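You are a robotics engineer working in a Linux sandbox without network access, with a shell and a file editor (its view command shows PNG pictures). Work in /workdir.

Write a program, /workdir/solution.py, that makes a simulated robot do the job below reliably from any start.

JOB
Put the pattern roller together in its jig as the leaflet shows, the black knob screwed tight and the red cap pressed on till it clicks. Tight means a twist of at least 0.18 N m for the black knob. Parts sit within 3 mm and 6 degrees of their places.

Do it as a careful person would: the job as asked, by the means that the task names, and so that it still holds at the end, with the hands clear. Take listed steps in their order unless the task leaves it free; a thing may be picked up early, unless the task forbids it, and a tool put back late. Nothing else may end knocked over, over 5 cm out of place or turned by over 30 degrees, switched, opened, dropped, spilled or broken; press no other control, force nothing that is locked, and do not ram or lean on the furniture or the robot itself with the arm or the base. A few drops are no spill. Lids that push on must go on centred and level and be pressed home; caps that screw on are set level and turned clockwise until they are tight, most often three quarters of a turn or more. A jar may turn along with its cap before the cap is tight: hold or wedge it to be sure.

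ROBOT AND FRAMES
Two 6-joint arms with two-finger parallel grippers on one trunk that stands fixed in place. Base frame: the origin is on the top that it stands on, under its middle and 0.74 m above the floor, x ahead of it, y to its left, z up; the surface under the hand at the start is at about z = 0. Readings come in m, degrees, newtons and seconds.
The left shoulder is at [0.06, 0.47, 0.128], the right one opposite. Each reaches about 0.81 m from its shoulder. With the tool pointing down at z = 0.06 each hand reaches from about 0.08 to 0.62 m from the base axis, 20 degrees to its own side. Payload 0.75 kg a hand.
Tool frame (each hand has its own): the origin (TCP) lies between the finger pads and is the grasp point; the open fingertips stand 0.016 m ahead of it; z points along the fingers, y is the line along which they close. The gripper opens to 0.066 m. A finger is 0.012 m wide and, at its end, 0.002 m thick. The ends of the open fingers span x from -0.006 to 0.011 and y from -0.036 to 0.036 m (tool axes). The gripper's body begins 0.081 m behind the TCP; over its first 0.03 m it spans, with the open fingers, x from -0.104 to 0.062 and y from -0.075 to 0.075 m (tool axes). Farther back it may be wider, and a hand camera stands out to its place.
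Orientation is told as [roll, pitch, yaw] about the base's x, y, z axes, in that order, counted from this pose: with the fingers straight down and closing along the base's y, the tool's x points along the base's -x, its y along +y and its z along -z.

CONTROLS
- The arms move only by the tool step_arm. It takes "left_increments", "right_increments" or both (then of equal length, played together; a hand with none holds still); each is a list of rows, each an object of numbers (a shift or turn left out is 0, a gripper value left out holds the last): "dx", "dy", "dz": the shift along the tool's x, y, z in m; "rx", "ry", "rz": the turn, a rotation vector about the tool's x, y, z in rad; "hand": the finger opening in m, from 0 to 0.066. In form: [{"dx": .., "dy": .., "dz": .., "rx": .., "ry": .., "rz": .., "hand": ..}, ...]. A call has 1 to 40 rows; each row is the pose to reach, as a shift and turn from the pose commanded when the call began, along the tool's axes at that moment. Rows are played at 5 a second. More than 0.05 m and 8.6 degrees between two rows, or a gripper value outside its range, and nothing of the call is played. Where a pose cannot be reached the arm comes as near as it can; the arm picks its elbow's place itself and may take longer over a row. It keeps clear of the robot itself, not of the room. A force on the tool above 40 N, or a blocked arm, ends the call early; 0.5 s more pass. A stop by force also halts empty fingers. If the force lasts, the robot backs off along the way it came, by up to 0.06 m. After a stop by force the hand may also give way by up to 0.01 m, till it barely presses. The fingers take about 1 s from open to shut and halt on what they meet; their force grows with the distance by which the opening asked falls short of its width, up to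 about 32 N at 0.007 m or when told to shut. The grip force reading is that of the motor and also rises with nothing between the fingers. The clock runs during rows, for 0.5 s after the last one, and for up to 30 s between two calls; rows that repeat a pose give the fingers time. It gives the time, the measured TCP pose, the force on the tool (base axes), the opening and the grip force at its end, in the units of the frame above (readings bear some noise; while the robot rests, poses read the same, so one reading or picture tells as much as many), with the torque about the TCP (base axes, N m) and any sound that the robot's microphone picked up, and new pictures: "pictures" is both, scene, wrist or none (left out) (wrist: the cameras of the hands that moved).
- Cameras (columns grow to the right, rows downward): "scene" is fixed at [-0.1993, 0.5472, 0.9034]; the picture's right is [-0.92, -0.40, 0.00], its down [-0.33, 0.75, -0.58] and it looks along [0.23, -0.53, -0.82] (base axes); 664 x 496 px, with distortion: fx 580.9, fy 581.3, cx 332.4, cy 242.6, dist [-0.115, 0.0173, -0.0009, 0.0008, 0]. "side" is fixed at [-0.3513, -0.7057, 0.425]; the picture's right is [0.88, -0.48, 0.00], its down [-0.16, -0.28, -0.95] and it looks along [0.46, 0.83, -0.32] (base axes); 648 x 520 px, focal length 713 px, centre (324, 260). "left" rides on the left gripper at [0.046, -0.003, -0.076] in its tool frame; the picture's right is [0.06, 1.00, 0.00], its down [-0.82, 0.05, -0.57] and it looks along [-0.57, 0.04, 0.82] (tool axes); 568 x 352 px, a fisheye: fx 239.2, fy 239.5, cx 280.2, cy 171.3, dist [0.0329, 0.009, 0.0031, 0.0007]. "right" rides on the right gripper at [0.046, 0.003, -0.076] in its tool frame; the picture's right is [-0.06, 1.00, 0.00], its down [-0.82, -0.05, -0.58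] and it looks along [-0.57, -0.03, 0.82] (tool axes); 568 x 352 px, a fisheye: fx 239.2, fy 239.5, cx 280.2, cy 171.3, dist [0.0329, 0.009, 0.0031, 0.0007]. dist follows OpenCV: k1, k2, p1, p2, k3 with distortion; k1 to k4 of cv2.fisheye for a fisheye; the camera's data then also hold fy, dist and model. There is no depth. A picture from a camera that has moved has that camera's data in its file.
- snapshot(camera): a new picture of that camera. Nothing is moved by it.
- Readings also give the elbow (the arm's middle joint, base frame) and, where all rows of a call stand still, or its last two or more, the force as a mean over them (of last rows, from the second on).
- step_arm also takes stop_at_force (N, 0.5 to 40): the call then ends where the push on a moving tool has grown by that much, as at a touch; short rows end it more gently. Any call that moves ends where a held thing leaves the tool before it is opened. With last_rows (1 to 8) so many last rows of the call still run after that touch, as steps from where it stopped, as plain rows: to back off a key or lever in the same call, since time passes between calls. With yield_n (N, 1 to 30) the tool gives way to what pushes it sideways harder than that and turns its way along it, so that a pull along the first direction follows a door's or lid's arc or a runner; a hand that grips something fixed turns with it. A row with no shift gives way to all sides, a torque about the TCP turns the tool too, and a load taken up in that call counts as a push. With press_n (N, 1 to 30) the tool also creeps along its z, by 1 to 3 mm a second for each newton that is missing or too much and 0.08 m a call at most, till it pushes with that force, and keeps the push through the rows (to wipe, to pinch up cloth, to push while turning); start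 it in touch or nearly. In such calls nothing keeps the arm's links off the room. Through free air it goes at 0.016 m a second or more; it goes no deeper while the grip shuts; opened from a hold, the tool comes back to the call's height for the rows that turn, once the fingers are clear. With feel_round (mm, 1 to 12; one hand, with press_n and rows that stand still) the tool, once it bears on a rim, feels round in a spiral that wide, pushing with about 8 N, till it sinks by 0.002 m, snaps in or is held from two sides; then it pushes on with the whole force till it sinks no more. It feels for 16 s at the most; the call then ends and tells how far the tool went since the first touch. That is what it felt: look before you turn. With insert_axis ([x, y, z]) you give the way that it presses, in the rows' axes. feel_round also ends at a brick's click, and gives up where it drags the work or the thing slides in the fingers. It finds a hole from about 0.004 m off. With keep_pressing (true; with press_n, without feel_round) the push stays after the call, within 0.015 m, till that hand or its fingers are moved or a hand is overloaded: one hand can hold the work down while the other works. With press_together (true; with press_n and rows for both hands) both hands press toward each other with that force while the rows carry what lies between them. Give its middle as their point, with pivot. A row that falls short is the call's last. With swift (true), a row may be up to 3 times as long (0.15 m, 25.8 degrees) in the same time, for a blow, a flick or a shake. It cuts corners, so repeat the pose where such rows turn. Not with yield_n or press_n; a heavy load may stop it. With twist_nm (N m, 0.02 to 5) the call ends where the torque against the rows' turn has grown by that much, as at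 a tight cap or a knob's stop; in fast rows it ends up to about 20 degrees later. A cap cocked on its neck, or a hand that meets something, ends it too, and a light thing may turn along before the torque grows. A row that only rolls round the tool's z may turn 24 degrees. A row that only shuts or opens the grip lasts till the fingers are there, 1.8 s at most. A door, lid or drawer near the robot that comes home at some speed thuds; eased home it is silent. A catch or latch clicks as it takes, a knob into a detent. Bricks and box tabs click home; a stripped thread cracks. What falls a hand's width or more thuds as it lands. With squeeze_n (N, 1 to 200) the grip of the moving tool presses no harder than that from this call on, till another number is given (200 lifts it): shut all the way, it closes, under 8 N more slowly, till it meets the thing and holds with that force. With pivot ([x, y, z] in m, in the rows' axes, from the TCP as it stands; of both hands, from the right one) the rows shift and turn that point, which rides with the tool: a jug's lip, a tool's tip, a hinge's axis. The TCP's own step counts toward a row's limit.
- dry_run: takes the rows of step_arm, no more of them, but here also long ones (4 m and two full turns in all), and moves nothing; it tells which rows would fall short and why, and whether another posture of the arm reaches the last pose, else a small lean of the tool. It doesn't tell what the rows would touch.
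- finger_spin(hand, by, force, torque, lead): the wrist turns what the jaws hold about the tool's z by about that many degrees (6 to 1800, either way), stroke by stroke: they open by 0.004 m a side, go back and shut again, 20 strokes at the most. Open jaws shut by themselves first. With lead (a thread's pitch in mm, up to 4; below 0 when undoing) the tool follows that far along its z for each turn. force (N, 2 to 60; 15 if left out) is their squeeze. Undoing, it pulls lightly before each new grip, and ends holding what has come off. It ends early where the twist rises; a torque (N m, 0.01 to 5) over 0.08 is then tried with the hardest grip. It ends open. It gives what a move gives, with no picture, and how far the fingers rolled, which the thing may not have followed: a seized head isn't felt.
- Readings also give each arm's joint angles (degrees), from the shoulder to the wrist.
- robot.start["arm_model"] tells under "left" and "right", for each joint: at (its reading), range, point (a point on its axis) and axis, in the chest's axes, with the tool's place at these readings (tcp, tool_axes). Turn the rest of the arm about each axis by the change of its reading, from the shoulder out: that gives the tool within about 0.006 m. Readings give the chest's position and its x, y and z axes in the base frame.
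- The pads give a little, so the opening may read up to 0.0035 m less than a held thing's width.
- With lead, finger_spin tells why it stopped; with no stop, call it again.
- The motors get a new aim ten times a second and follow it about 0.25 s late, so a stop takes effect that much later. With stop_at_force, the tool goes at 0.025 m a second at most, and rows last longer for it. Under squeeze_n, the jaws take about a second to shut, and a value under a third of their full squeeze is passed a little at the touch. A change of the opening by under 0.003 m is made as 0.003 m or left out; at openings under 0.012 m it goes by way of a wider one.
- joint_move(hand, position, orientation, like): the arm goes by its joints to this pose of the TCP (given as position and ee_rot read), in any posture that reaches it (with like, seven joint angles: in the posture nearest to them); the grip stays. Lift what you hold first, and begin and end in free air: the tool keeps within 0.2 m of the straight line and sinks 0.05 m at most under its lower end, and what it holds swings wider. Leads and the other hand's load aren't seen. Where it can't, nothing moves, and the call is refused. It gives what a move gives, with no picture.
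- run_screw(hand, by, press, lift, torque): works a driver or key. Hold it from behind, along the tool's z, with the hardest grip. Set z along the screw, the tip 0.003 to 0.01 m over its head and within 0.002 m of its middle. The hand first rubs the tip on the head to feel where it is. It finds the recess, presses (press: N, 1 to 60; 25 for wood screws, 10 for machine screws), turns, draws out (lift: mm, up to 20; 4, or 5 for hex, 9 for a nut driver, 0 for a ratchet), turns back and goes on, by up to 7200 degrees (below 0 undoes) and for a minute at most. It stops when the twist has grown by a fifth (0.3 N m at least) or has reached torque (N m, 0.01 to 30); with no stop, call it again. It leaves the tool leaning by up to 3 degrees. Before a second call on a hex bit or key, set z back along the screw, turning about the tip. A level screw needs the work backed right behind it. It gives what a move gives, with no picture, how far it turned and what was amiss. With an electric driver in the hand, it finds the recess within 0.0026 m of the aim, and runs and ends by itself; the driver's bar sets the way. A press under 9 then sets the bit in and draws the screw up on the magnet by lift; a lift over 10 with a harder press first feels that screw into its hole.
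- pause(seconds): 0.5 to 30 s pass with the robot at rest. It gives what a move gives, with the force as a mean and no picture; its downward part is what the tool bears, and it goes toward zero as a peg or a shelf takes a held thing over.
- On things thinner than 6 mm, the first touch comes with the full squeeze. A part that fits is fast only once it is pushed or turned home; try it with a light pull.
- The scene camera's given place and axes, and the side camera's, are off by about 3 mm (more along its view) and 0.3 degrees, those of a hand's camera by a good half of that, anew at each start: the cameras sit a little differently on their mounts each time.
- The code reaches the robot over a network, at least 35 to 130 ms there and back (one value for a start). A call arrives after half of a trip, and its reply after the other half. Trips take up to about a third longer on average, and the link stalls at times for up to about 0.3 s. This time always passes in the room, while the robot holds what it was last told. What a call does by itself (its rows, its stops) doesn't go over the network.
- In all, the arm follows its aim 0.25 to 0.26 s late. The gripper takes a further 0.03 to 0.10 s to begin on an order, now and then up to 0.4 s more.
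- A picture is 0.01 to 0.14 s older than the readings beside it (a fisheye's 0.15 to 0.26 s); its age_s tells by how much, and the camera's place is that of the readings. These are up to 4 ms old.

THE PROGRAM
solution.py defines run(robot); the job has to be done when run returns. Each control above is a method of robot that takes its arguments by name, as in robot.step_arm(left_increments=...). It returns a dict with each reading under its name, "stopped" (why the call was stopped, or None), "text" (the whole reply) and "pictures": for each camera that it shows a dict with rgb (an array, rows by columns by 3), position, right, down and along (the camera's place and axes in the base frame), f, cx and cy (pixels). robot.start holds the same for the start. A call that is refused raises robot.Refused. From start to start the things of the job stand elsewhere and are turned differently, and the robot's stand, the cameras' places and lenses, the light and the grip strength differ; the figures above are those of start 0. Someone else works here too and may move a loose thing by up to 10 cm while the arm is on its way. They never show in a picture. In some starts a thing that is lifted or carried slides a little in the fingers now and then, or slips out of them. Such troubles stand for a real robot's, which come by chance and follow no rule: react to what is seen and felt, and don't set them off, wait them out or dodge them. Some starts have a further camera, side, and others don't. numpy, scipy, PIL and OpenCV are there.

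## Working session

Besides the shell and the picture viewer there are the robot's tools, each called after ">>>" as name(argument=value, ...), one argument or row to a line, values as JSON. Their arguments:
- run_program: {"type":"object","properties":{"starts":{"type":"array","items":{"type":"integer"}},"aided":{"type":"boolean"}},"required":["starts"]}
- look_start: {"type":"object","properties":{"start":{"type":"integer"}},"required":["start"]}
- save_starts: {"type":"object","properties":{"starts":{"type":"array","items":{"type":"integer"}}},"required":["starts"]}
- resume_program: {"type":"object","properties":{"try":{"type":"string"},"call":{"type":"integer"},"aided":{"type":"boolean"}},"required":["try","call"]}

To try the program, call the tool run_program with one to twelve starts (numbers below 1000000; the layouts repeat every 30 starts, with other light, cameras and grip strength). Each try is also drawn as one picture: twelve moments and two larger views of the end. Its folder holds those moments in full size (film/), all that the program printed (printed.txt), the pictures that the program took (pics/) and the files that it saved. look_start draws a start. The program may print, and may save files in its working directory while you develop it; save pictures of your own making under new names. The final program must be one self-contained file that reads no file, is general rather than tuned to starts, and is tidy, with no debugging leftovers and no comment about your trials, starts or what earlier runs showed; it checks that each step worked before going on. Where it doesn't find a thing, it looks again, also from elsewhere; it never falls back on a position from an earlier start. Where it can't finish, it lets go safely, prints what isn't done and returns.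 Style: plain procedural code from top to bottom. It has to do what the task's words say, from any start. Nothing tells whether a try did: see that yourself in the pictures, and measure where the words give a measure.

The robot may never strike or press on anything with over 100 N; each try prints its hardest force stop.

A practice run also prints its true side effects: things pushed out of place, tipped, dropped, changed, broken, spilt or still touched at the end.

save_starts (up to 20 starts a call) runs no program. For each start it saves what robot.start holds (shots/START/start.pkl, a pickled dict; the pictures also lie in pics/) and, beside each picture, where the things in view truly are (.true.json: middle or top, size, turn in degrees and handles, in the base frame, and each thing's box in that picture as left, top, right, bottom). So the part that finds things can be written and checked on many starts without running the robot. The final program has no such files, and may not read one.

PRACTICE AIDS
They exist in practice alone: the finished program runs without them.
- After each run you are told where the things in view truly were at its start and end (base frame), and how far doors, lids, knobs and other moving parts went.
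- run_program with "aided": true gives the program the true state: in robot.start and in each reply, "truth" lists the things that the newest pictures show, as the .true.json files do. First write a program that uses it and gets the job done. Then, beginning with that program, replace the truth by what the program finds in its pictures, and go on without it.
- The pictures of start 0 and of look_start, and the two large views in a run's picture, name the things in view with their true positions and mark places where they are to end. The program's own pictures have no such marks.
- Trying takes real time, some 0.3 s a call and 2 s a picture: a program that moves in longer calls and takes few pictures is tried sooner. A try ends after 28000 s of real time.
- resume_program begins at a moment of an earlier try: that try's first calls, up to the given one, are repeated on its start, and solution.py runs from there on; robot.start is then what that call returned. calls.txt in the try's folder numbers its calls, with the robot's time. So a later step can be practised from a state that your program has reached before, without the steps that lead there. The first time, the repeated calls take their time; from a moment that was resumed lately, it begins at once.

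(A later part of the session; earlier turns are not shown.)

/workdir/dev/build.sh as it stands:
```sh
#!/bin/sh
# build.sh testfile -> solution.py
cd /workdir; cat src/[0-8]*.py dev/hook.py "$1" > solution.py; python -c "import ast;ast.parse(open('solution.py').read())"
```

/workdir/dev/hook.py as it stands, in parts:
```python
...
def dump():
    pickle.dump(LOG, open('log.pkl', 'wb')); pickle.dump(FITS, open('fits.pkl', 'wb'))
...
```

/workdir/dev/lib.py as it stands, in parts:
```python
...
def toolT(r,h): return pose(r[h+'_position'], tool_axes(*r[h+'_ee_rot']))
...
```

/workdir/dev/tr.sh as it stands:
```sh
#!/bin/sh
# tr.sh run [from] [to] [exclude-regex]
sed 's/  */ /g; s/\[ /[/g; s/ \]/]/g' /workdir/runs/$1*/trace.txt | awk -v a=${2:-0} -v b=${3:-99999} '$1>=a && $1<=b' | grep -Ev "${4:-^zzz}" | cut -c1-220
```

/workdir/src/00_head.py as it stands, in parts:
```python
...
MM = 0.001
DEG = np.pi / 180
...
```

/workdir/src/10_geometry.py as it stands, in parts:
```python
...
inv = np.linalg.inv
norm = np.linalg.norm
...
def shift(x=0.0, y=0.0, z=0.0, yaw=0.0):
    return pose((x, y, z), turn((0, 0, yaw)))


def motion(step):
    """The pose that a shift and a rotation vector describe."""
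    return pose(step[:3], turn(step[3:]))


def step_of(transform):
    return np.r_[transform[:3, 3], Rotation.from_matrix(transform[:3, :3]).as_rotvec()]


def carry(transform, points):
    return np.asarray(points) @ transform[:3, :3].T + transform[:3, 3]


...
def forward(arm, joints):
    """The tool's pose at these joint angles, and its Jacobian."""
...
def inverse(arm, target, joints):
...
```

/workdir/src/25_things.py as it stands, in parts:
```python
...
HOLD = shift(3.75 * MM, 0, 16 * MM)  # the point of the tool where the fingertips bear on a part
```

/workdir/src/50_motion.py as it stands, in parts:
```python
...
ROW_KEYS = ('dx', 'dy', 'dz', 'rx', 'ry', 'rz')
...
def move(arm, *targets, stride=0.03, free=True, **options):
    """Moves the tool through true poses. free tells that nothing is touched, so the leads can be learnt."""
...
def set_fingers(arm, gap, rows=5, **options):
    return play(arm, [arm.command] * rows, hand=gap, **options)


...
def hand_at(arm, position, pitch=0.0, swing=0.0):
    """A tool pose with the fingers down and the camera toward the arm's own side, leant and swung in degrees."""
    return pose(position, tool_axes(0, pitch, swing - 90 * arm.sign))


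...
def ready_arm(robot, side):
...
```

```bash
cd /workdir; dev/tr.sh 013 0 330 ' dry | mv . F' | cut -c1-170 | head -150
```

```text
2 STEP collar
5 jig True 0.94/334 [125. 30.6 -0. -0. 0. 0.1]
6 jig True 0.95/332 [124.9 30.9 -0. -0. 0. 0.2]
7 jig True 0.97/362 [124.8 31. -0. -0. 0. 0.2]
8 survey [('orange ring', [51, 301, 9], 0.96), ('collar', [129, 355, 12], 0.96), ('collar', [79, 360, 5], 0.84), ('red ring', [44, 216, 8], 0.94), ('teal ring', [146, 293
12 plan {'pitch': 0.0, 'swing': 15.0, 'gap': 0.036, 'yaw': -0.266, 'found': -0.0}
13 part True 0.90/99 [128.6 356.4 8.9 -0. -0.1 -0.]
31 plan {'pitch': 24.0, 'swing': 0.0, 'gap': 0.036, 'yaw': 1.571, 'found': 0.0}
32 part True 0.86/89 [128.2 356.8 7.9 0. -0.1 -0.]
38 load True ['0.88/68', '0.91/70'] [0. -0. 4.2] up [23. 0.] yaw 89.9 gap 0.0219
39 load True ['0.80/61', '0.84/64'] [-0.1 -0. 4.5] up [22.8 0.1] yaw 90.0 gap 0.0219
39 jig True 0.93/191 [123. 31. -0. -0. 0. -0.2]
40 load True ['0.79/60', '0.84/64'] [-0.2 -0. 4.5] up [22.7 0.1] yaw 90.0 gap 0.0219
40 jig True 0.98/196 [123.2 31.4 0. -0. 0. -0.1]
43 mv l c [134.8 88.4 135.6] miss [-0.2 -0.1 -0.1] 0.2 F [1.6, 0.5, 1.0] foot [-0.2 56.9 118.1 -0. -0. -0.2]
44 mv l c [134.8 88.4 132.6] miss [-0.6 0.3 0.2] 0.4 F [0.3, -1.0, 2.0] foot [-0.6 57.3 115.4 -0. 0.2 -0.3]
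45 mv l c [134.8 88.4 129.6] miss [0.1 0.1 -0.3] 0.2 F [-0.5, -0.4, 1.6] foot [0.1 57.1 111.9 0.1 0.1 -0.2]
46 mv l c [134.8 88.4 121.4] miss [-0.1 -0.2 -0.7] 0.1 F [0.3, -1.0, 1.9] foot [-0.1 56.8 103.2 0. 0. 0.1]
47 mv l c [134.8 88.4 113.4] miss [-0.3 -0.4 -0.5] 0.2 F [0.7, -0.6, 1.7] foot [-0.3 56.5 95.4 -0.1 0.1 0.1]
48 mv l c [134.8 88.4 105.4] miss [-0.4 -0.1 -0.2] 0.2 F [1.6, 0.0, 3.0] foot [-0.5 56.8 87.7 -0.1 0.1 -0.1]
49 mv l c [134.8 88.4 97.4] miss [-0.8 0.1 -0.] 0.4 F [0.1, -0.4, 1.6] foot [-0.9 57.1 79.9 -0.3 0.1 -0.2]
50 mv l c [134.8 88.4 89.4] miss [-0.7 0.1 1.] 0.2 F [0.3, -0.7, 1.5] foot [-0.7 57. 72.9 -0.2 0. -0.1]
51 mv l c [134.8 88.4 81.4] miss [-0.8 0.1 0.7] 0.2 F [1.1, 0.1, 2.2] foot [-0.8 57.1 64.7 -0.1 0.1 0.1]
52 mv l c [134.8 88.4 73.4] miss [-0.4 0.5 -0.1] 0.2 F [0.1, -0.3, 2.3] foot [-0.4 57.5 55.8 -0. 0.2 -0.1]
53 mv l c [134.8 88.4 65.4] miss [-0.2 0.7 -0.3] 0.3 F [0.8, -0.6, 1.8] foot [-0.2 57.8 47.7 0.1 0.1 -0.3]
54 mv l c [134.8 88.4 57.4] miss [-0.3 0.1 -0.9] 0.2 F [1.2, -1.5, 0.3] foot [-0.3 57.1 39. -0. 0.1 -0.1]
55 mv l c [134.8 88.4 49.4] miss [0. 0.5 -0.1] 0.1 F [0.2, -0.9, 1.9] foot [0. 57.5 31.8 -0.1 -0. 0.]
56 mv l c [134.8 88.4 47.1] miss [-0.3 -0.5 1.5] 0.1 F [-1.9, 5.9, 1.9] foot [-0.3 56.5 31.1 -0. -0. -0.]
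58 jig True 0.78/215 [123.2 30.6 0.1 0. 0. -0.3]
58 PLACED collar [0.8 56.9 31.5 -0. 0.2 0.]
58 STEP core
61 jig True 0.98/358 [119.8 26.3 0. -0. 0. 0.5]
62 jig True 0.92/313 [120. 26.3 0. -0. 0. 1.1]
63 jig True 0.98/356 [120.1 26.2 0. -0. 0. 1.1]
64 survey [('core', [144, -131, 7], 0.81), ('red cap', [83, -156, 6], 0.97), ('grip', [143, -262, 8], 0.96), ('knob', [82, -236, 10], 0.96), ('knob', [151, -194, 13], 0.7
66 plan {'pitch': -17.0, 'swing': -0.461, 'gap': 0.03, 'yaw': 0.0, 'found': -0.008}
67 part True 0.92/103 [143.8 -131.2 9. 0.1 -0. -0.2]
69 plan {'pitch': -17.0, 'swing': -0.239, 'gap': 0.03, 'yaw': 0.0, 'found': -0.004}
70 part True 0.90/101 [143.8 -131. 8.6 0.1 -0. -0.3]
75 load True ['1.00/73', '1.00/74'] [10.2 -0.1 35.2] up [-16.5 0.] yaw -89.2 gap 0.0168
76 load True ['0.97/71', '0.97/71'] [10.2 -0.2 35.3] up [-16.6 0.] yaw -89.0 gap 0.0168
76 jig True 0.98/123 [120.8 26.8 -0.2 -0. 0. 1.2]
77 load True ['0.97/71', '0.99/72'] [10.1 -0.2 35.4] up [-16.5 0.1] yaw -88.9 gap 0.0168
77 jig True 0.97/118 [120.8 26.7 -0.2 -0. 0. 1.3]
87 mv r c [119.5 82.1 170.9] miss [-0.2 0.9 3.2] 0.3 F [1.8, 7.7, 2.1] foot [-0.2 58.1 121.1 0.2 -0. -0.2]
88 mv r c [119.5 82.1 167.9] miss [-0.1 0.4 1.5] 0.5 F [-1.0, 5.6, -0.9] foot [-0.2 57.8 116.4 0.5 0.1 -0.1]
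89 mv r c [119.5 82.1 164.9] miss [0.6 1.3 0.7] 0.3 F [-1.7, 1.1, 2.4] foot [0.6 58.5 112.6 0.2 0.1 -0.]
90 mv r c [119.5 82.1 157.6] miss [-0.2 0.4 2.8] 0.1 F [3.0, 8.3, 1.1] foot [-0.2 57.5 107.4 0.1 -0. -0.1]
91 mv r c [119.5 82.1 149.6] miss [-0.2 1.6 -0.3] 0.1 F [-0.2, 0.9, 3.2] foot [-0.2 58.6 96.3 0.1 -0. 0.]
92 mv r c [119.5 82.1 141.6] miss [0.6 1.3 1.3] 0.3 F [-0.2, 7.7, 1.8] foot [0.4 58.4 89.9 0.1 0.2 -0.2]
93 mv r c [119.5 82.1 133.6] miss [-0.3 0.4 0.] 0.3 F [2.2, 7.9, 1.7] foot [-0.4 57.7 80.6 0.3 0.1 -0.1]
94 mv r c [119.5 82.1 125.6] miss [-0.4 1.3 0.4] 0.1 F [0.2, 0.7, 2.6] foot [-0.4 58.4 73. 0.1 0. -0.1]
95 mv r c [119.5 82.1 117.6] miss [0.3 1.4 0.4] 0.3 F [-0.8, 0.2, 1.7] foot [0.2 58.5 65. 0.1 0.1 -0.2]
96 mv r c [119.5 82.1 109.6] miss [-0.2 1.3 0.6] 0.3 F [0.8, 0.0, 1.7] foot [-0.3 58.2 57.2 -0.1 0.2 -0.2]
97 mv r c [119.5 82.1 101.6] miss [-0.2 1.4 0.3] 0.1 F [0.3, -1.3, 0.4] foot [-0. 58.4 48.9 0. -0.1 -0.]
98 mv r c [119.5 82.1 93.6] miss [-0.4 1.7 -1.1] 0.2 F [0.5, 1.3, 2.0] foot [-0.4 58.7 39.5 0. 0. 0.2]
100 jig True 0.75/110 [120.8 28.1 -0.2 -0. 0. 1.3]
100 PLACED core [0.2 57. 40.3 0.5 -0.2 1.2]
100 STEP blue ring
102 survey [('orange ring', [51, 302, 9], 0.97), ('collar', [79, 361, 5], 0.86), ('red ring', [43, 217, 8], 0.89), ('teal ring', [145, 294, 8], 0.84), ('blue ring', [138,
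104 plan {'pitch': 0.0, 'swing': -4.26, 'gap': 0.063, 'yaw': 0.0, 'found': -0.074}
105 part True 0.92/120 [137.9 209.4 8. -0.1 0. -4.9]
107 plan {'pitch': 0.0, 'swing': -4.934, 'gap': 0.063, 'yaw': 0.0, 'found': -0.086}
108 part True 0.93/117 [137.6 209.8 8. -0.2 0.1 -5.]
113 load True ['0.94/105', '0.96/107'] [-0.2 -0. 4.] up [0. -0.2] yaw 90.2 gap 0.0501
114 load True ['0.93/104', '0.94/105'] [-0.2 -0. 3.9] up [0. -0.1] yaw 90.3 gap 0.0501
114 jig True 0.96/194 [123. 31.5 0. 0. 0. -0.2]
115 load True ['0.95/102', '0.95/102'] [-0.2 -0. 3.9] up [-0.1 -0.1] yaw 90.2 gap 0.0501
115 jig True 0.90/212 [122.9 32.2 0. 0. 0. -0.2]
119 mv l c [123.2 85.6 114.2] miss [-0.2 0.4 -0.3] 0.1 F [-0.4, 1.5, 1.3] foot [-0.2 57.4 94. 0.1 -0. 1.3]
120 mv l c [123.2 85.7 111.2] miss [-0.3 0.5 -1.6] 0.2 F [-0.3, -1.9, 1.0] foot [-0.3 57.5 89.7 0.1 0.1 1.]
121 mv l c [123.2 85.7 108.2] miss [-0.2 0.7 0.3] 0.1 F [-0.3, -0.6, 1.1] foot [-0.2 57.7 88.6 0.1 -0. 1.]
122 mv l c [123.1 85.7 100.5] miss [0.5 -0. -0.2] 0.3 F [-0.4, -0.7, 2.6] foot [0.6 56.9 80.4 -0.1 -0.2 0.2]
123 mv l c [123.1 85.7 92.5] miss [0.8 0.1 0.] 0.2 F [-0.9, -0.7, 2.8] foot [0.8 57.1 72.6 -0.1 -0.2 0.1]
124 mv l c [123.1 85.7 84.5] miss [0.7 -0.4 -0.4] 0.2 F [-0.3, 0.0, 1.8] foot [0.7 56.6 64.2 -0.1 -0.1 0.]
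125 mv l c [123.1 85.7 76.5] miss [0.8 -0.2 -0.6] 0.3 F [-1.1, 0.5, 1.9] foot [0.8 56.7 56. -0.1 -0.2 -0.1]
126 mv l c [123.1 85.7 68.5] miss [0.9 -0.4 0.3] 0.3 F [-0.9, -0.3, 2.1] foot [0.9 56.5 48.9 -0.1 -0.2 -0.2]
127 mv l c [123.1 85.7 60.5] miss [1.1 -0.1 0.9] 0.1 F [-0.4, -0.5, 1.3] foot [1.1 56.9 41.4 -0. -0.1 0.1]
128 mv l c [123.1 85.7 56.6] miss [0.9 -0.4 2.6] 0.5 F [0.2, 0.4, 8.9] foot [0.9 56.5 39.2 -0.1 -0.1 0.5]
130 jig True 0.86/299 [123.1 31.8 0. 0. 0. -0.3]
130 PLACED blue ring [1.2 56.7 40.2 0.3 0.3 0.7]
130 STEP orange ring
131 survey [('red cap', [59, 227, 9], 0.48), ('orange ring', [51, 302, 9], 0.97), ('collar', [79, 362, 5], 0.89), ('red ring', [43, 217, 7], 0.91), ('teal ring', [145, 29
133 plan {'pitch': 0.0, 'swing': 7.679, 'gap': 0.063, 'yaw': 0.0, 'found': 0.134}
134 part True 0.92/119 [50.5 302.7 8.7 -0.1 -0. 7.4]
136 plan {'pitch': 0.0, 'swing': 7.359, 'gap': 0.063, 'yaw': 0.0, 'found': 0.128}
137 part True 0.87/110 [50.6 302.7 8.6 -0.1 -0.1 7.1]
144 load True ['0.98/110', '0.96/108'] [-0.8 0. 4.1] up [0.4 0.1] yaw 89.8 gap 0.0501
145 load True ['0.91/102', '0.90/101'] [-0.8 0. 4.1] up [0.6 0.2] yaw 89.9 gap 0.0501
145 jig True 0.95/176 [123. 31.9 -0.1 0. 0. -0.3]
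146 load True ['0.94/102', '0.98/106'] [-0.8 0. 4.1] up [0.5 0.2] yaw 90.0 gap 0.0501
146 jig True 0.90/203 [123.2 32.3 -0. 0. -0. -0.3]
149 mv l c [123.4 86.1 114.4] miss [-0.7 -0.1 0.4] 0.1 F [0.0, 1.1, 2.2] foot [-0.7 56.9 94.7 -0. 0.1 0.7]
150 mv l c [123.4 86.1 111.4] miss [-0.6 -0. 0.8] 0.1 F [-0.6, 0.0, 2.0] foot [-0.6 57. 92.1 0.1 -0. 0.7]
151 mv l c [123.4 86.1 108.4] miss [-0.1 -0.3 1.3] 0.1 F [0.3, 0.2, 1.3] foot [-0.1 56.7 89.6 0.1 -0. 0.7]
152 mv l c [123.4 86.1 105.4] miss [-0.2 0.3 0.6] 0.1 F [-0.4, -0.4, 1.9] foot [-0.2 57.3 85.9 0.1 -0. 0.6]
153 mv l c [123.4 86.1 98.] miss [-0.4 -0.1 1.] 0.2 F [0.1, -0.3, 2.3] foot [-0.4 56.9 78.9 0.1 0.2 -0.]
154 mv l c [123.4 86.1 90.] miss [-0.6 0.7 -0.6] 0.1 F [1.0, -1.4, 1.1] foot [-0.6 57.7 69.3 0.1 0. 0.1]
155 mv l c [123.4 86.1 82.] miss [-0.5 0.2 0.2] 0.3 F [0.4, 0.7, 1.1] foot [-0.6 57.3 62.1 0.3 0.1 0.1]
156 mv l c [123.4 86.1 74.] miss [-0.4 0.4 0.3] 0.3 F [0.1, -0.2, 1.8] foot [-0.5 57.5 54.2 0.3 0.1 -0.1]
157 mv l c [123.4 86.2 71.3] miss [0.1 -0.5 1.9] 0.2 F [-0.4, -0.1, 8.3] foot [0.2 56.5 53.1 -0. -0.1 0.1]
159 jig True 0.93/289 [123.1 32.4 -0. 0. -0. -0.2]
159 PLACED orange ring [0.4 57. 54.9 0.3 0.1 -0.]
159 STEP teal ring
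160 survey [('red cap', [60, 225, 9], 0.47), ('collar', [79, 362, 5], 0.89), ('red ring', [42, 217, 7], 0.95), ('teal ring', [145, 294, 8], 0.86)]
162 plan {'pitch': 0.0, 'swing': 17.646, 'gap': 0.063, 'yaw': 0.0, 'found': 0.308}
163 part True 0.85/111 [145.1 294.2 8.1 -0.1 0. 18.8]
165 plan {'pitch': 0.0, 'swing': 18.821, 'gap': 0.063, 'yaw': 0.0, 'found': 0.328}
166 part True 0.91/115 [144.9 294.2 8.5 -0.1 0. 18.9]
171 load True ['0.96/107', '0.95/106'] [-0.4 -0. 3.5] up [0.4 -0.] yaw 89.1 gap 0.0501
172 load True ['0.88/98', '0.87/97'] [-0.4 -0. 3.6] up [0.4 0.] yaw 89.2 gap 0.0501
172 jig True 0.94/174 [123.1 32.1 -0.2 0. 0. -0.2]
173 load True ['0.94/101', '0.93/100'] [-0.4 -0. 3.5] up [0.4 0.1] yaw 89.2 gap 0.0501
173 jig True 0.89/197 [123.2 32.2 -0.2 0. 0. -0.2]
177 mv l c [123.3 85.7 113.4] miss [-0.3 0.5 -0.7] 0.2 F [-0.8, 2.0, 1.5] foot [-0.2 57.5 93.3 0. -0.2 -0.1]
178 mv l c [123.3 85.7 110.4] miss [-0.2 -0. -0.] 0.2 F [-0.1, 0.9, 1.5] foot [-0.2 57. 91. 0.1 -0.2 -0.1]
179 mv l c [123.3 85.7 107.4] miss [-0.3 -0.5 0.2] 0.2 F [-0.8, -0.9, 2.1] foot [-0.2 56.5 88.2 0. -0.2 -0.1]
180 mv l c [123.3 85.7 99.6] miss [0.1 -0.6 -0.4] 0.2 F [0.2, 0.1, 2.3] foot [0.1 56.4 79.8 0.1 -0.1 -0.1]
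181 mv l c [123.3 85.7 91.6] miss [-0. -0.3 -0.3] 0.2 F [-0.8, -0.7, 1.7] foot [0. 56.7 71.9 -0. -0.1 -0.2]
182 mv l c [123.3 85.7 85.2] miss [0. -0.7 0.9] 0.5 F [-0.6, 1.0, 3.9] foot [0.1 56.3 66.7 0.1 -0.2 0.4]
184 jig True 0.93/289 [123.2 32.5 -0.2 0. 0. -0.3]
184 PLACED teal ring [0.4 56.3 67.1 0.4 -0.1 -0.]
184 STEP red ring
185 survey [('red cap', [52, 203, 8], 0.55), ('red cap', [57, 227, 8], 0.49), ('collar', [79, 362, 5], 0.89), ('red ring', [42, 217, 6], 0.93)]
187 plan {'pitch': 0.0, 'swing': 30.819, 'gap': 0.063, 'yaw': 0.0, 'found': 0.538}
188 part True 0.96/125 [42.8 217.9 7.8 0. 0.1 30.6]
190 plan {'pitch': 0.0, 'swing': 30.579, 'gap': 0.063, 'yaw': 0.0, 'found': 0.534}
191 part True 0.96/121 [42.8 218.1 8. -0.1 0. 30.7]
197 load True ['0.95/104', '0.95/104'] [0.7 0. 4.] up [0.3 -0.1] yaw 89.7 gap 0.0501
198 load True ['0.85/93', '0.84/92'] [0.8 0. 4.] up [0.5 -0.] yaw 89.8 gap 0.0501
198 jig True 0.88/153 [122.7 32.4 -0.3 0.1 0. -0.3]
199 load True ['0.88/93', '0.88/94'] [0.8 -0. 4.] up [0.5 0.1] yaw 89.9 gap 0.0501
199 jig True 0.89/198 [122.9 32.1 -0.3 0.1 -0. -0.3]
203 mv l c [123.2 84.2 114.5] miss [0.3 -0.3 -0.2] 0.2 F [0.8, -4.5, 0.7] foot [0.3 56.7 94.5 -0.1 -0.1 -0.2]
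204 mv l c [123.2 84.3 111.5] miss [-0. -0.4 0.5] 0.2 F [0.6, 1.4, 5.0] foot [-0.1 56.5 92.3 -0.2 0.1 0.]
205 mv l c [123.2 84.3 108.5] miss [0. -0.4 -1.5] 0.2 F [0.9, -0.4, 1.9] foot [-0. 56.6 87.2 0. 0.1 0.1]
206 mv l c [123.2 84.3 99.2] miss [-0.3 -0.6 1.1] 0.2 F [0.9, -2.3, 9.6] foot [-0.3 56.3 80.6 -0.1 0.2 0.1]
208 jig True 0.94/279 [122.5 32.3 -0.3 0.1 -0. -0.4]
208 PLACED red ring [0.1 56.6 80.9 -0.1 0.2 0.3]
208 STEP collar
209 survey [('collar', [79, 362, 5], 0.88)]
253 plan {'pitch': 30.0, 'swing': 15.0, 'gap': 0.036, 'yaw': -0.255, 'found': 0.0}
254 part True 1.00/104 [78.4 361.5 5.6 -0. -0. 0.]
```

```bash
cd /workdir; ls -la --time-style=full-iso runs/013_start0 | head -12; ls -la --time-style=full-iso runs/013_start0/pics | awk '{print $7,$9}' | grep png | sed -n '1p;10p;20p;30p;40p;44,60p'; cat > dev/k6.py <<'E'
exec(open('/workdir/dev/lib.py').read())
import re
L=pickle.load(open('runs/013_start0/log.pkl','rb'))
for i in list(range(9,32))+list(range(210,300)):
    n,kw,r=L[i]
    if n!='dry_run': print(i,n); cur=toolT(r,'left') if 'left_position' in r else cur; continue
    rows=kw['left_increments']; k=int(np.argmax([np.linalg.norm([x['dx'],x['dy'],x['dz']]) if j<len(rows)-3 else 0 for j,x in enumerate(rows)]))
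    T=cur@motion(np.array([rows[len(rows)-4][q] for q in ROW_KEYS]))
    e=Rotation.from_matrix(T[:3,:3]@np.diag([-1.,1,-1])).as_euler('xyz',degrees=True)
    m=re.search(r'short: row ([\d, ]+).*?short by ([\d.]+)',r['text'])
    print(i,len(rows),(T[:3,3]*1000).round(0),'p%.0f s%.0f'%(e[1],e[2]+90),(m.group(1)[:24],m.group(2)) if m else r['text'][:30])
E
python dev/k6.py | awk 'NR<=24 || NR%2==0' | head -75
```

```text
total 41032
drwxr-xr-x  4 agent agent     4096 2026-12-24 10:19:17.403222805 +0000 .
drwxr-xr-x 20 agent agent     4096 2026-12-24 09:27:43.323092302 +0000 ..
-rw-r--r--  1 agent agent    34641 1970-01-01 00:00:00.000000000 +0000 calls.txt
drwxr-xr-x  2 agent agent     4096 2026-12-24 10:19:17.267222799 +0000 film
-rw-r--r--  1 agent agent  1302484 1970-01-01 00:00:00.000000000 +0000 film.png
-rw-r--r--  1 agent agent   521333 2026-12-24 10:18:39.948102075 +0000 fits.pkl
-rw-r--r--  1 agent agent 39807759 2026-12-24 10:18:39.943221225 +0000 log.pkl
drwxr-xr-x  2 agent agent     4096 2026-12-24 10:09:18.738041776 +0000 pics
-rw-r--r--  1 agent agent      693 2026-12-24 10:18:39.951221225 +0000 printed.txt
-rw-r--r--  1 agent agent    56988 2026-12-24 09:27:43.331801094 +0000 solution.py
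-rw-r--r--  1 agent agent   260278 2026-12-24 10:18:39.906024614 +0000 trace.txt
00:00:00.000000000 000_left.png
00:00:00.000000000 018_left.png
00:00:00.000000000 081_right.png
00:00:00.000000000 134_left.png
00:00:00.000000000 177_left.png
00:00:00.000000000 199_left.png
00:00:00.000000000 205_left.png
00:00:00.000000000 206_left.png
00:00:00.000000000 207_left.png
00:00:00.000000000 219_left.png
00:00:00.000000000 220_left.png
00:00:00.000000000 224_left.png
00:00:00.000000000 227_left.png
00:00:00.000000000 233_left.png
00:00:00.000000000 234_left.png
00:00:00.000000000 236_left.png
00:00:00.000000000 245_left.png
00:00:00.000000000 246_left.png
00:00:00.000000000 292_left.png
00:00:00.000000000 775_left.png
9 step_arm
10 22 [123. 351.  21.] p-1 s4 ('17, 18, 19 ', '0.009')
11 22 [122. 351.  21.] p-1 s-11 ('15, 16, 17, 18, 19 ', '0.007')
12 22 [124. 351.  21.] p-1 s19 every row is in reach
13 step_arm
14 step_arm
15 22 [124. 352.  24.] p-2 s4 ('16, 17, 18, 19 ', '0.003')
16 22 [123. 352.  24.] p-2 s-11 ('14, 15, 16, 17, 18, 19 ', '0.006')
17 22 [125. 352.  24.] p-2 s19 ('18, 19 ', '0.005')
18 22 [126. 354.  25.] p-12 s4 ('15, 16, 17, 18, 19 ', '0.007')
19 22 [122. 352.  24.] p-2 s-26 ('12, 13, 14, 15, 16, 17, ', '0.007')
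20 22 [126. 352.  24.] p-1 s34 ('17, 18, 19 ', '0.008')
21 22 [126. 354.  25.] p-12 s-11 ('13, 14, 15, 16, 17, 18, ', '0.008')
22 22 [126. 354.  25.] p-12 s19 ('16, 17, 18, 19 ', '0.005')
23 22 [128. 356.  26.] p-19 s4 ('14, 15, 16, 17, 18, 19 ', '0.008')
24 22 [121. 353.  24.] p-2 s-41 ('11, 12, 13, 14, 15, 16, ', '0.008')
25 22 [127. 353.  24.] p-1 s49 ('13, 14, 15, 16, 17, 18, ', '0.007')
26 22 [126. 354.  25.] p-12 s-26 ('12, 13, 14, 15, 16, 17, ', '0.008')
27 22 [125. 355.  25.] p-11 s34 ('14, 15, 16, 17, 18, 19 ', '0.008')
28 22 [129. 356.  26.] p-19 s-11 ('13, 14, 15, 16, 17, 18, ', '0.011')
29 22 [126. 356.  26.] p-19 s19 ('15, 16, 17, 18, 19 ', '0.007')
30 22 [131. 359.  26.] p-26 s4 ('13, 14, 15, 16, 17, 18, ', '0.006')
31 22 [121. 347.  22.] p22 s4 every row is in reach
210 step_arm
212 22 [ 72. 357.  22.] p-2 s-11 ('10, 11, 12, 13, 14, 15, ', '0.01')
214 22 [ 74. 360.  23.] p-11 s4 ('10, 11, 12, 13, 14, 15, ', '0.01')
216 22 [ 71. 358.  22.] p-2 s-26 ('10, 11, 12, 13, 14, 15, ', '0.01')
218 22 [ 75. 359.  24.] p-12 s-11 ('10, 11, 12, 13, 14, 15, ', '0.01')
220 22 [ 70. 356.  21.] p9 s-11 ('10, 11, 12, 13, 14, 15, ', '0.01')
222 22 [ 75. 362.  24.] p-18 s4 ('10, 11, 12, 13, 14, 15, ', '0.009')
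224 22 [ 70. 359.  22.] p-2 s-41 ('10, 11, 12, 13, 14, 15, ', '0.009')
226 22 [ 75. 359.  24.] p-12 s-26 ('10, 11, 12, 13, 14, 15, ', '0.009')
228 22 [ 68. 357.  21.] p8 s-26 ('10, 11, 12, 13, 14, 15, ', '0.011')
230 22 [ 78. 360.  25.] p-19 s-11 ('10, 11, 12, 13, 14, 15, ', '0.009')
232 23 [ 69. 354.  13.] p16 s-11 ('9, 10, 11, 12, 13, 14, 1', '0.003')
234 23 [ 72. 351.  12.] p23 s4 ('10, 11, 12, 13, 14, 15, ', '0.008')
236 22 [ 76. 359.  22.] p1 s64 ('10, 11, 12, 13, 14, 15, ', '0.01')
238 22 [ 75. 359.  24.] p-12 s-41 ('10, 11, 12, 13, 14, 15, ', '0.009')
240 22 [ 67. 359.  21.] p8 s-41 ('10, 11, 12, 13, 14, 15, ', '0.01')
242 22 [ 79. 360.  24.] p-19 s-26 ('10, 11, 12, 13, 14, 15, ', '0.009')
244 23 [ 67. 356.  12.] p15 s-26 ('10, 11, 12, 13, 14, 15, ', '0.011')
246 22 [ 82. 362.  25.] p-26 s-11 ('9, 10, 11, 12, 13, 14, 1', '0.007')
248 23 [ 75. 351.  13.] p23 s19 ('10, 11, 12, 13, 14, 15, ', '0.003')
250 22 [ 77. 360.  22.] p2 s79 ('10, 11, 12, 13, 14, 15, ', '0.01')
252 23 [ 68. 352.  12.] p29 s-11 ('9, 10, 11, 12, 13, 14, 1', '0.003')
254 step_arm
256 22 [ 74. 357.  25.] p-1 s4 ('1, 2, 3, 4, 5, 6, 7, 8, ', '0.082')
258 22 [ 75. 357.  25.] p-1 s19 ('10, 11, 12, 13, 14, 15, ', '0.009')
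260 22 [ 73. 354.  25.] p9 s4 ('1, 10, 11, 12, 13, 14, 1', '0.08')
262 22 [ 76. 357.  25.] p-0 s34 ('10, 11, 12, 13, 14, 15, ', '0.011')
264 22 [ 74. 361.  26.] p-11 s19 ('1, 10, 11, 12, 13, 14, 1', '0.074')
266 22 [ 75. 354.  25.] p9 s19 ('10, 11, 12, 13, 14, 15, ', '0.007')
268 22 [ 72. 353.  24.] p16 s4 ('1, 10, 11, 12, 13, 14, 1', '0.079')
270 22 [ 76. 358.  25.] p0 s49 ('10, 11, 12, 13, 14, 15, ', '0.01')
272 22 [ 73. 362.  25.] p-10 s34 ('9, 10, 11, 12, 13, 14, 1', '0.005')
274 22 [ 77. 354.  25.] p9 s34 ('10, 11, 12, 13, 14, 15, ', '0.009')
276 22 [ 73. 364.  26.] p-18 s19 ('1, 10, 11, 12, 13, 14, 1', '0.078')
278 22 [ 75. 352.  24.] p16 s19 ('10, 11, 12, 13, 14, 15, ', '0.005')
280 22 [ 70. 359.  25.] p-2 s-56 ('1, 2, 3, 4, 5, 6, 7, 8, ', '0.092')
282 23 [ 72. 350.  15.] p29 s4 ('1, 10, 11, 12, 13, 14, 1', '0.076')
284 22 [ 73. 363.  25.] p-9 s49 ('1, 2, 3, 4, 5, 6, 7, 8, ', '0.084')
286 22 [ 79. 355.  25.] p10 s49 ('10, 11, 12, 13, 14, 15, ', '0.01')
288 22 [ 71. 366.  25.] p-16 s34 ('1, 2, 3, 4, 5, 6, 7, 8, ', '0.083')
290 22 [ 78. 352.  25.] p16 s34 ('10, 11, 12, 13, 14, 15, ', '0.007')
292 23 [ 69. 353.  15.] p23 s-11 ('1, 2, 3, 4, 5, 6, 7, 8, ', '0.085')
294 22 [ 70. 360.  25.] p-2 s-71 ('1, 2, 3, 4, 5, 6, 7, 8, ', '0.093')
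296 23 [ 72. 349.  15.] p34 s4 ('1, 10, 11, 12, 13, 14, 1', '0.075')
298 23 [ 76. 349.  15.] p29 s19 ('21 ', '0.089')
```

```bash
cd /workdir; cat > dev/t5.py <<'E'
import re
def run(robot):
    arm = ready_arm(robot, 'left'); out = []
    def probe(x, z, pitch, swing, gap):
        ys = np.arange(39) * 1.5 * MM + .333
        T = []
        for y in ys:
            t = hand_at(arm, (0, 0, 0), pitch, swing); t[:3, 3] = np.array((x, y, z)) - carry(t, HOLD[:3, 3]); T.append(t)
        back = inv(forward(arm, arm.command)[0])
        first = shift(y=-.04) @ T[0]
        r = robot.dry_run(left_increments=[dict(zip(ROW_KEYS, map(float, step_of(back @ t)))) for t in [first] + T])
        m = re.search(r'short: row (\d+)', r['text']); k = int(m.group(1)) if m else 41
        out.append((x, z, pitch, swing, gap, 333 + (k - 3) * 1.5))
    move(arm, hand_at(arm, (.1, .26, .1), 20))
    set_fingers(arm, .036)
    for x in (.04, .07, .1, .13):
        for pitch in (0, 12, 24, 36):
            for swing in (-10, 5, 20, 35):
                probe(x, .012, pitch, swing, .036)
    for z in (.005, .03, .05, .07, .09, .12):
        for pitch in (12, 36): probe(.07, z, pitch, 5, .036)
    for gap in (.029, .062):
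        set_fingers(arm, gap)
        for x in (.07, .1):
            for pitch in (12, 24, 36):
                for swing in (5, 20): probe(x, .012, pitch, swing, gap)
    pickle.dump(out, open('keep.pkl', 'wb'))
E
dev/build.sh dev/t5.py
```

```text
(no output)
```

>>> run_program(
  starts=[0],
  aided=true,
)

```text
start 0: the program ran to its end; ended at 17 s after 105 calls; force stops 0; side effects: none; picture: runs/014_start0/film.png
truly, at the start (base frame, m): blue wave ring middle [0.139, 0.207, 0.015], turned -95.0 degrees; orange diamond ring middle [0.051, 0.3, 0.015], turned -83.0 degrees; teal bubble ring middle [0.146, 0.292, 0.015], turned -71.0 degrees; red zigzag ring middle [0.044, 0.215, 0.015], turned -59.0 degrees; brass collar middle [0.079, 0.359, 0.012], turned 85.0 degrees; brass collar middle [0.129, 0.355, 0.012], turned 85.0 degrees; square core middle [0.145, -0.128, 0.036], turned -92.0 degrees; ink roller middle [0.143, -0.193, 0.044], turned -92.0 degrees; wooden grip middle [0.141, -0.258, 0.044], turned -92.0 degrees; side plate middle [0.019, -0.189, 0.019], turned -92.0 degrees; black knob middle [0.082, -0.231, 0.017], turned 88.0 degrees; red axle cap middle [0.084, -0.151, 0.016], turned 88.0 degrees; pattern roller leaflet middle [0.406, 0.001, 0.133], turned -92.0 degrees; roller frame middle [0.125, 0.03, 0.072], turned -90.0 degrees; roller jig middle [0.125, 0.03, 0.015], turned -90.0 degrees; teal t-shirt middle [0.509, 0.553, 0.03], its own corners (two of the hem, then the upper outer ends) [[0.543, 0.542, 0.002], [0.534, 0.484, 0.002], [0.553, 0.521, 0.023], [0.474, 0.553, 0.002]], the middle of its top edge [0.476, 0.49, 0.003], 21% lying open
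truly, at the end (base frame, m): blue wave ring middle [0.139, 0.207, 0.015], turned -95.0 degrees; orange diamond ring middle [0.051, 0.3, 0.015], turned -83.0 degrees; teal bubble ring middle [0.146, 0.292, 0.015], turned -71.0 degrees; red zigzag ring middle [0.044, 0.215, 0.015], turned -59.0 degrees; brass collar middle [0.079, 0.359, 0.012], turned 85.0 degrees; brass collar middle [0.129, 0.355, 0.012], turned 85.0 degrees; square core middle [0.145, -0.128, 0.036], turned -92.0 degrees; ink roller middle [0.143, -0.193, 0.044], turned -92.0 degrees; wooden grip middle [0.141, -0.258, 0.044], turned -92.0 degrees; side plate middle [0.019, -0.189, 0.019], turned -92.0 degrees; black knob middle [0.082, -0.231, 0.017], turned 88.0 degrees; red axle cap middle [0.084, -0.151, 0.016], turned 88.0 degrees; ring board middle [0.094, 0.274, 0.004], turned -95.0 degrees; pattern roller leaflet middle [0.406, 0.001, 0.133], turned -92.0 degrees; roller frame middle [0.125, 0.03, 0.072], turned -90.0 degrees; roller jig middle [0.125, 0.03, 0.015], turned -90.0 degrees
```

```bash
cd /workdir; python - <<'E'
import pickle,numpy as np
o=np.array(pickle.load(open('runs/014_start0/keep.pkl','rb')))
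for i in range(0,64,4): print(o[i,:3],o[i:i+4,5])
for r in o[64:76].reshape(-1,2,6): print(r[0,1],r[:,5])
for r in o[76:].reshape(-1,2,6): print(r[0,[0,2,4]],r[:,5])
E
```

```text
[0.04  0.012 0.   ] [337.5 337.5 331.5 331.5]
[ 0.04   0.012 12.   ] [351.  352.5 345.  334.5]
[4.0e-02 1.2e-02 2.4e+01] [360.  363.  355.5 348. ]
[4.0e-02 1.2e-02 3.6e+01] [366.  366.  361.5 352.5]
[0.07  0.012 0.   ] [331.5 339.  337.5 331.5]
[ 0.07   0.012 12.   ] [345.  352.5 351.  340.5]
[7.0e-02 1.2e-02 2.4e+01] [355.5 363.  364.5 352.5]
[7.0e-02 1.2e-02 3.6e+01] [360.  367.5 369.  361.5]
[0.1   0.012 0.   ] [333.  342.  345.  334.5]
[ 0.1    0.012 12.   ] [345.  355.5 360.  348. ]
[1.0e-01 1.2e-02 2.4e+01] [358.5 370.5 370.5 363. ]
[1.0e-01 1.2e-02 3.6e+01] [367.5 375.  376.5 367.5]
[0.13  0.012 0.   ] [343.5 352.5 360.  351. ]
[ 0.13   0.012 12.   ] [357.  367.5 375.  369. ]
[1.3e-01 1.2e-02 2.4e+01] [369.  376.5 382.5 382.5]
[1.3e-01 1.2e-02 3.6e+01] [375.  382.5 387.  388.5]
0.005 [352.5 370.5]
0.03 [358.5 358.5]
0.05 [357.  358.5]
0.07 [357.  358.5]
0.09 [366. 366.]
0.12 [390. 390.]
[ 0.07  12.     0.029] [352.5 351. ]
[ 0.07  24.     0.029] [363. 366.]
[7.0e-02 3.6e+01 2.9e-02] [367.5 370.5]
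[ 0.1   12.     0.029] [357. 360.]
[ 0.1   24.     0.029] [370.5 370.5]
[1.0e-01 3.6e+01 2.9e-02] [376.5 376.5]
[ 0.07  12.     0.062] [355.5 348. ]
[ 0.07  24.     0.062] [364.5 361.5]
[ 0.07  36.     0.062] [369. 366.]
[ 0.1   12.     0.062] [355.5 361.5]
[ 0.1   24.     0.062] [367.5 372. ]
[ 0.1   36.     0.062] [372.  376.5]
```

```bash
cd /workdir; cat > dev/k7.py <<'E'
exec(open('/workdir/dev/lib.py').read())
import json
V=pickle.load(open('dev/views.pkl','rb')); last={}
for d,h,n,r,arm in V:
    if h=='left' and '008' in d: last[d]=(arm,r)
for d,(arm,r) in last.items():
    arm.sign=1; arm.jig_=arm.jig@motion(arm.state[12:18]); W=arm.jig_@inv(shift(.125,.03))
    t=hand_at(arm,(0,0,0),36,12); t[:3,3]=np.array((.08,.36,.012))-carry(t,HOLD[:3,3]); t=W@t
    q=inverse(arm,t,arm.joints+arm.state[:6])-arm.state[:6]; R=forward(arm,q)[0]
    e=Rotation.from_matrix(R[:3,:3]@np.diag([-1.,1,-1])).as_euler('xyz',degrees=True)
    print(d,(carry(R,HOLD[:3,3])-(.08,.36,.012))*1000,e-(0,36,-78),arm.state[:6]/DEG)
C=[]
for s in range(30):
    t=json.load(open(f'/workdir/shots/{s}/pics/000_scene.true.json')); t=t['things'] if isinstance(t,dict) else t
    c=sorted([(round(np.hypot(x['centre'][0]-.06,x['centre'][1]-.47)*1000),round(x['centre'][0]*1000),round(x['centre'][1]*1000)) for x in t if x['name']=='brass collar']); C.append(c)
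print(sorted(c[0] for c in C if c)); print(sorted(c[1][0] for c in C if len(c)>1))
E
python dev/k7.py
```

```text
runs/008_start36 [-2.22  1.74  2.52] [-1.2   0.71  1.52] [ 0.57  0.21  0.15 -1.86 -1.1  -0.31]
runs/008_start37 [-7.88  1.13 -1.5 ] [-2.68 -0.4  -0.07] [ 1.31  0.14 -0.55 -2.35  0.81  1.46]
runs/008_start49 [21.5   6.59  5.5 ] [5.71 2.42 0.4 ] [-2.56 -0.15 -0.16  4.64 -2.23 -2.9 ]
runs/008_start53 [-3.94  1.17  0.96] [-4.18  0.11 -3.79] [ 1.42  0.17 -0.13 -1.74 -0.33  3.92]
runs/008_start54 [ 2.63 -1.53  0.61] [1.15 0.57 0.93] [-0.56 -0.42  0.8   0.53 -1.05 -1.05]
runs/008_start57 [4.6  7.18 1.84] [-1.04  1.57 -1.63] [ 0.22  0.09 -0.5  -0.05 -1.21  1.33]
runs/008_start68 [-6.15 -0.17  1.42] [-3.46  0.01 -0.96] [ 1.25  0.38 -0.19 -2.54 -0.27  2.08]
runs/008_start70 [11.52  9.57  7.16] [1.07 3.33 0.52] [-0.6  -0.07 -0.01  0.6  -3.26 -0.96]
[(110, 81, 362), (111, 70, 359), (111, 97, 365), (112, 73, 359), (112, 75, 359), (112, 84, 361), (112, 86, 361), (113, 70, 357), (113, 78, 358), (113, 78, 358), (113, 78, 358), (113, 78, 358), (113, 78, 358), (113, 78, 358), (113, 78, 358), (113, 78, 358), (113, 78, 358), (113, 78, 358), (113, 79, 359), (113, 100, 364), (114, 88, 359), (115, 67, 355), (116, 76, 355), (117, 72, 354), (117, 76, 354), (117, 76, 354), (117, 102, 361), (117, 104, 362), (118, 75, 353), (118, 93, 357)]
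[126, 126, 127, 128, 129, 131, 131, 131, 131, 131, 131, 131, 131, 131, 131, 131, 133, 133, 133, 134, 134, 134, 135, 137, 139, 142, 144, 144, 146, 148]
```

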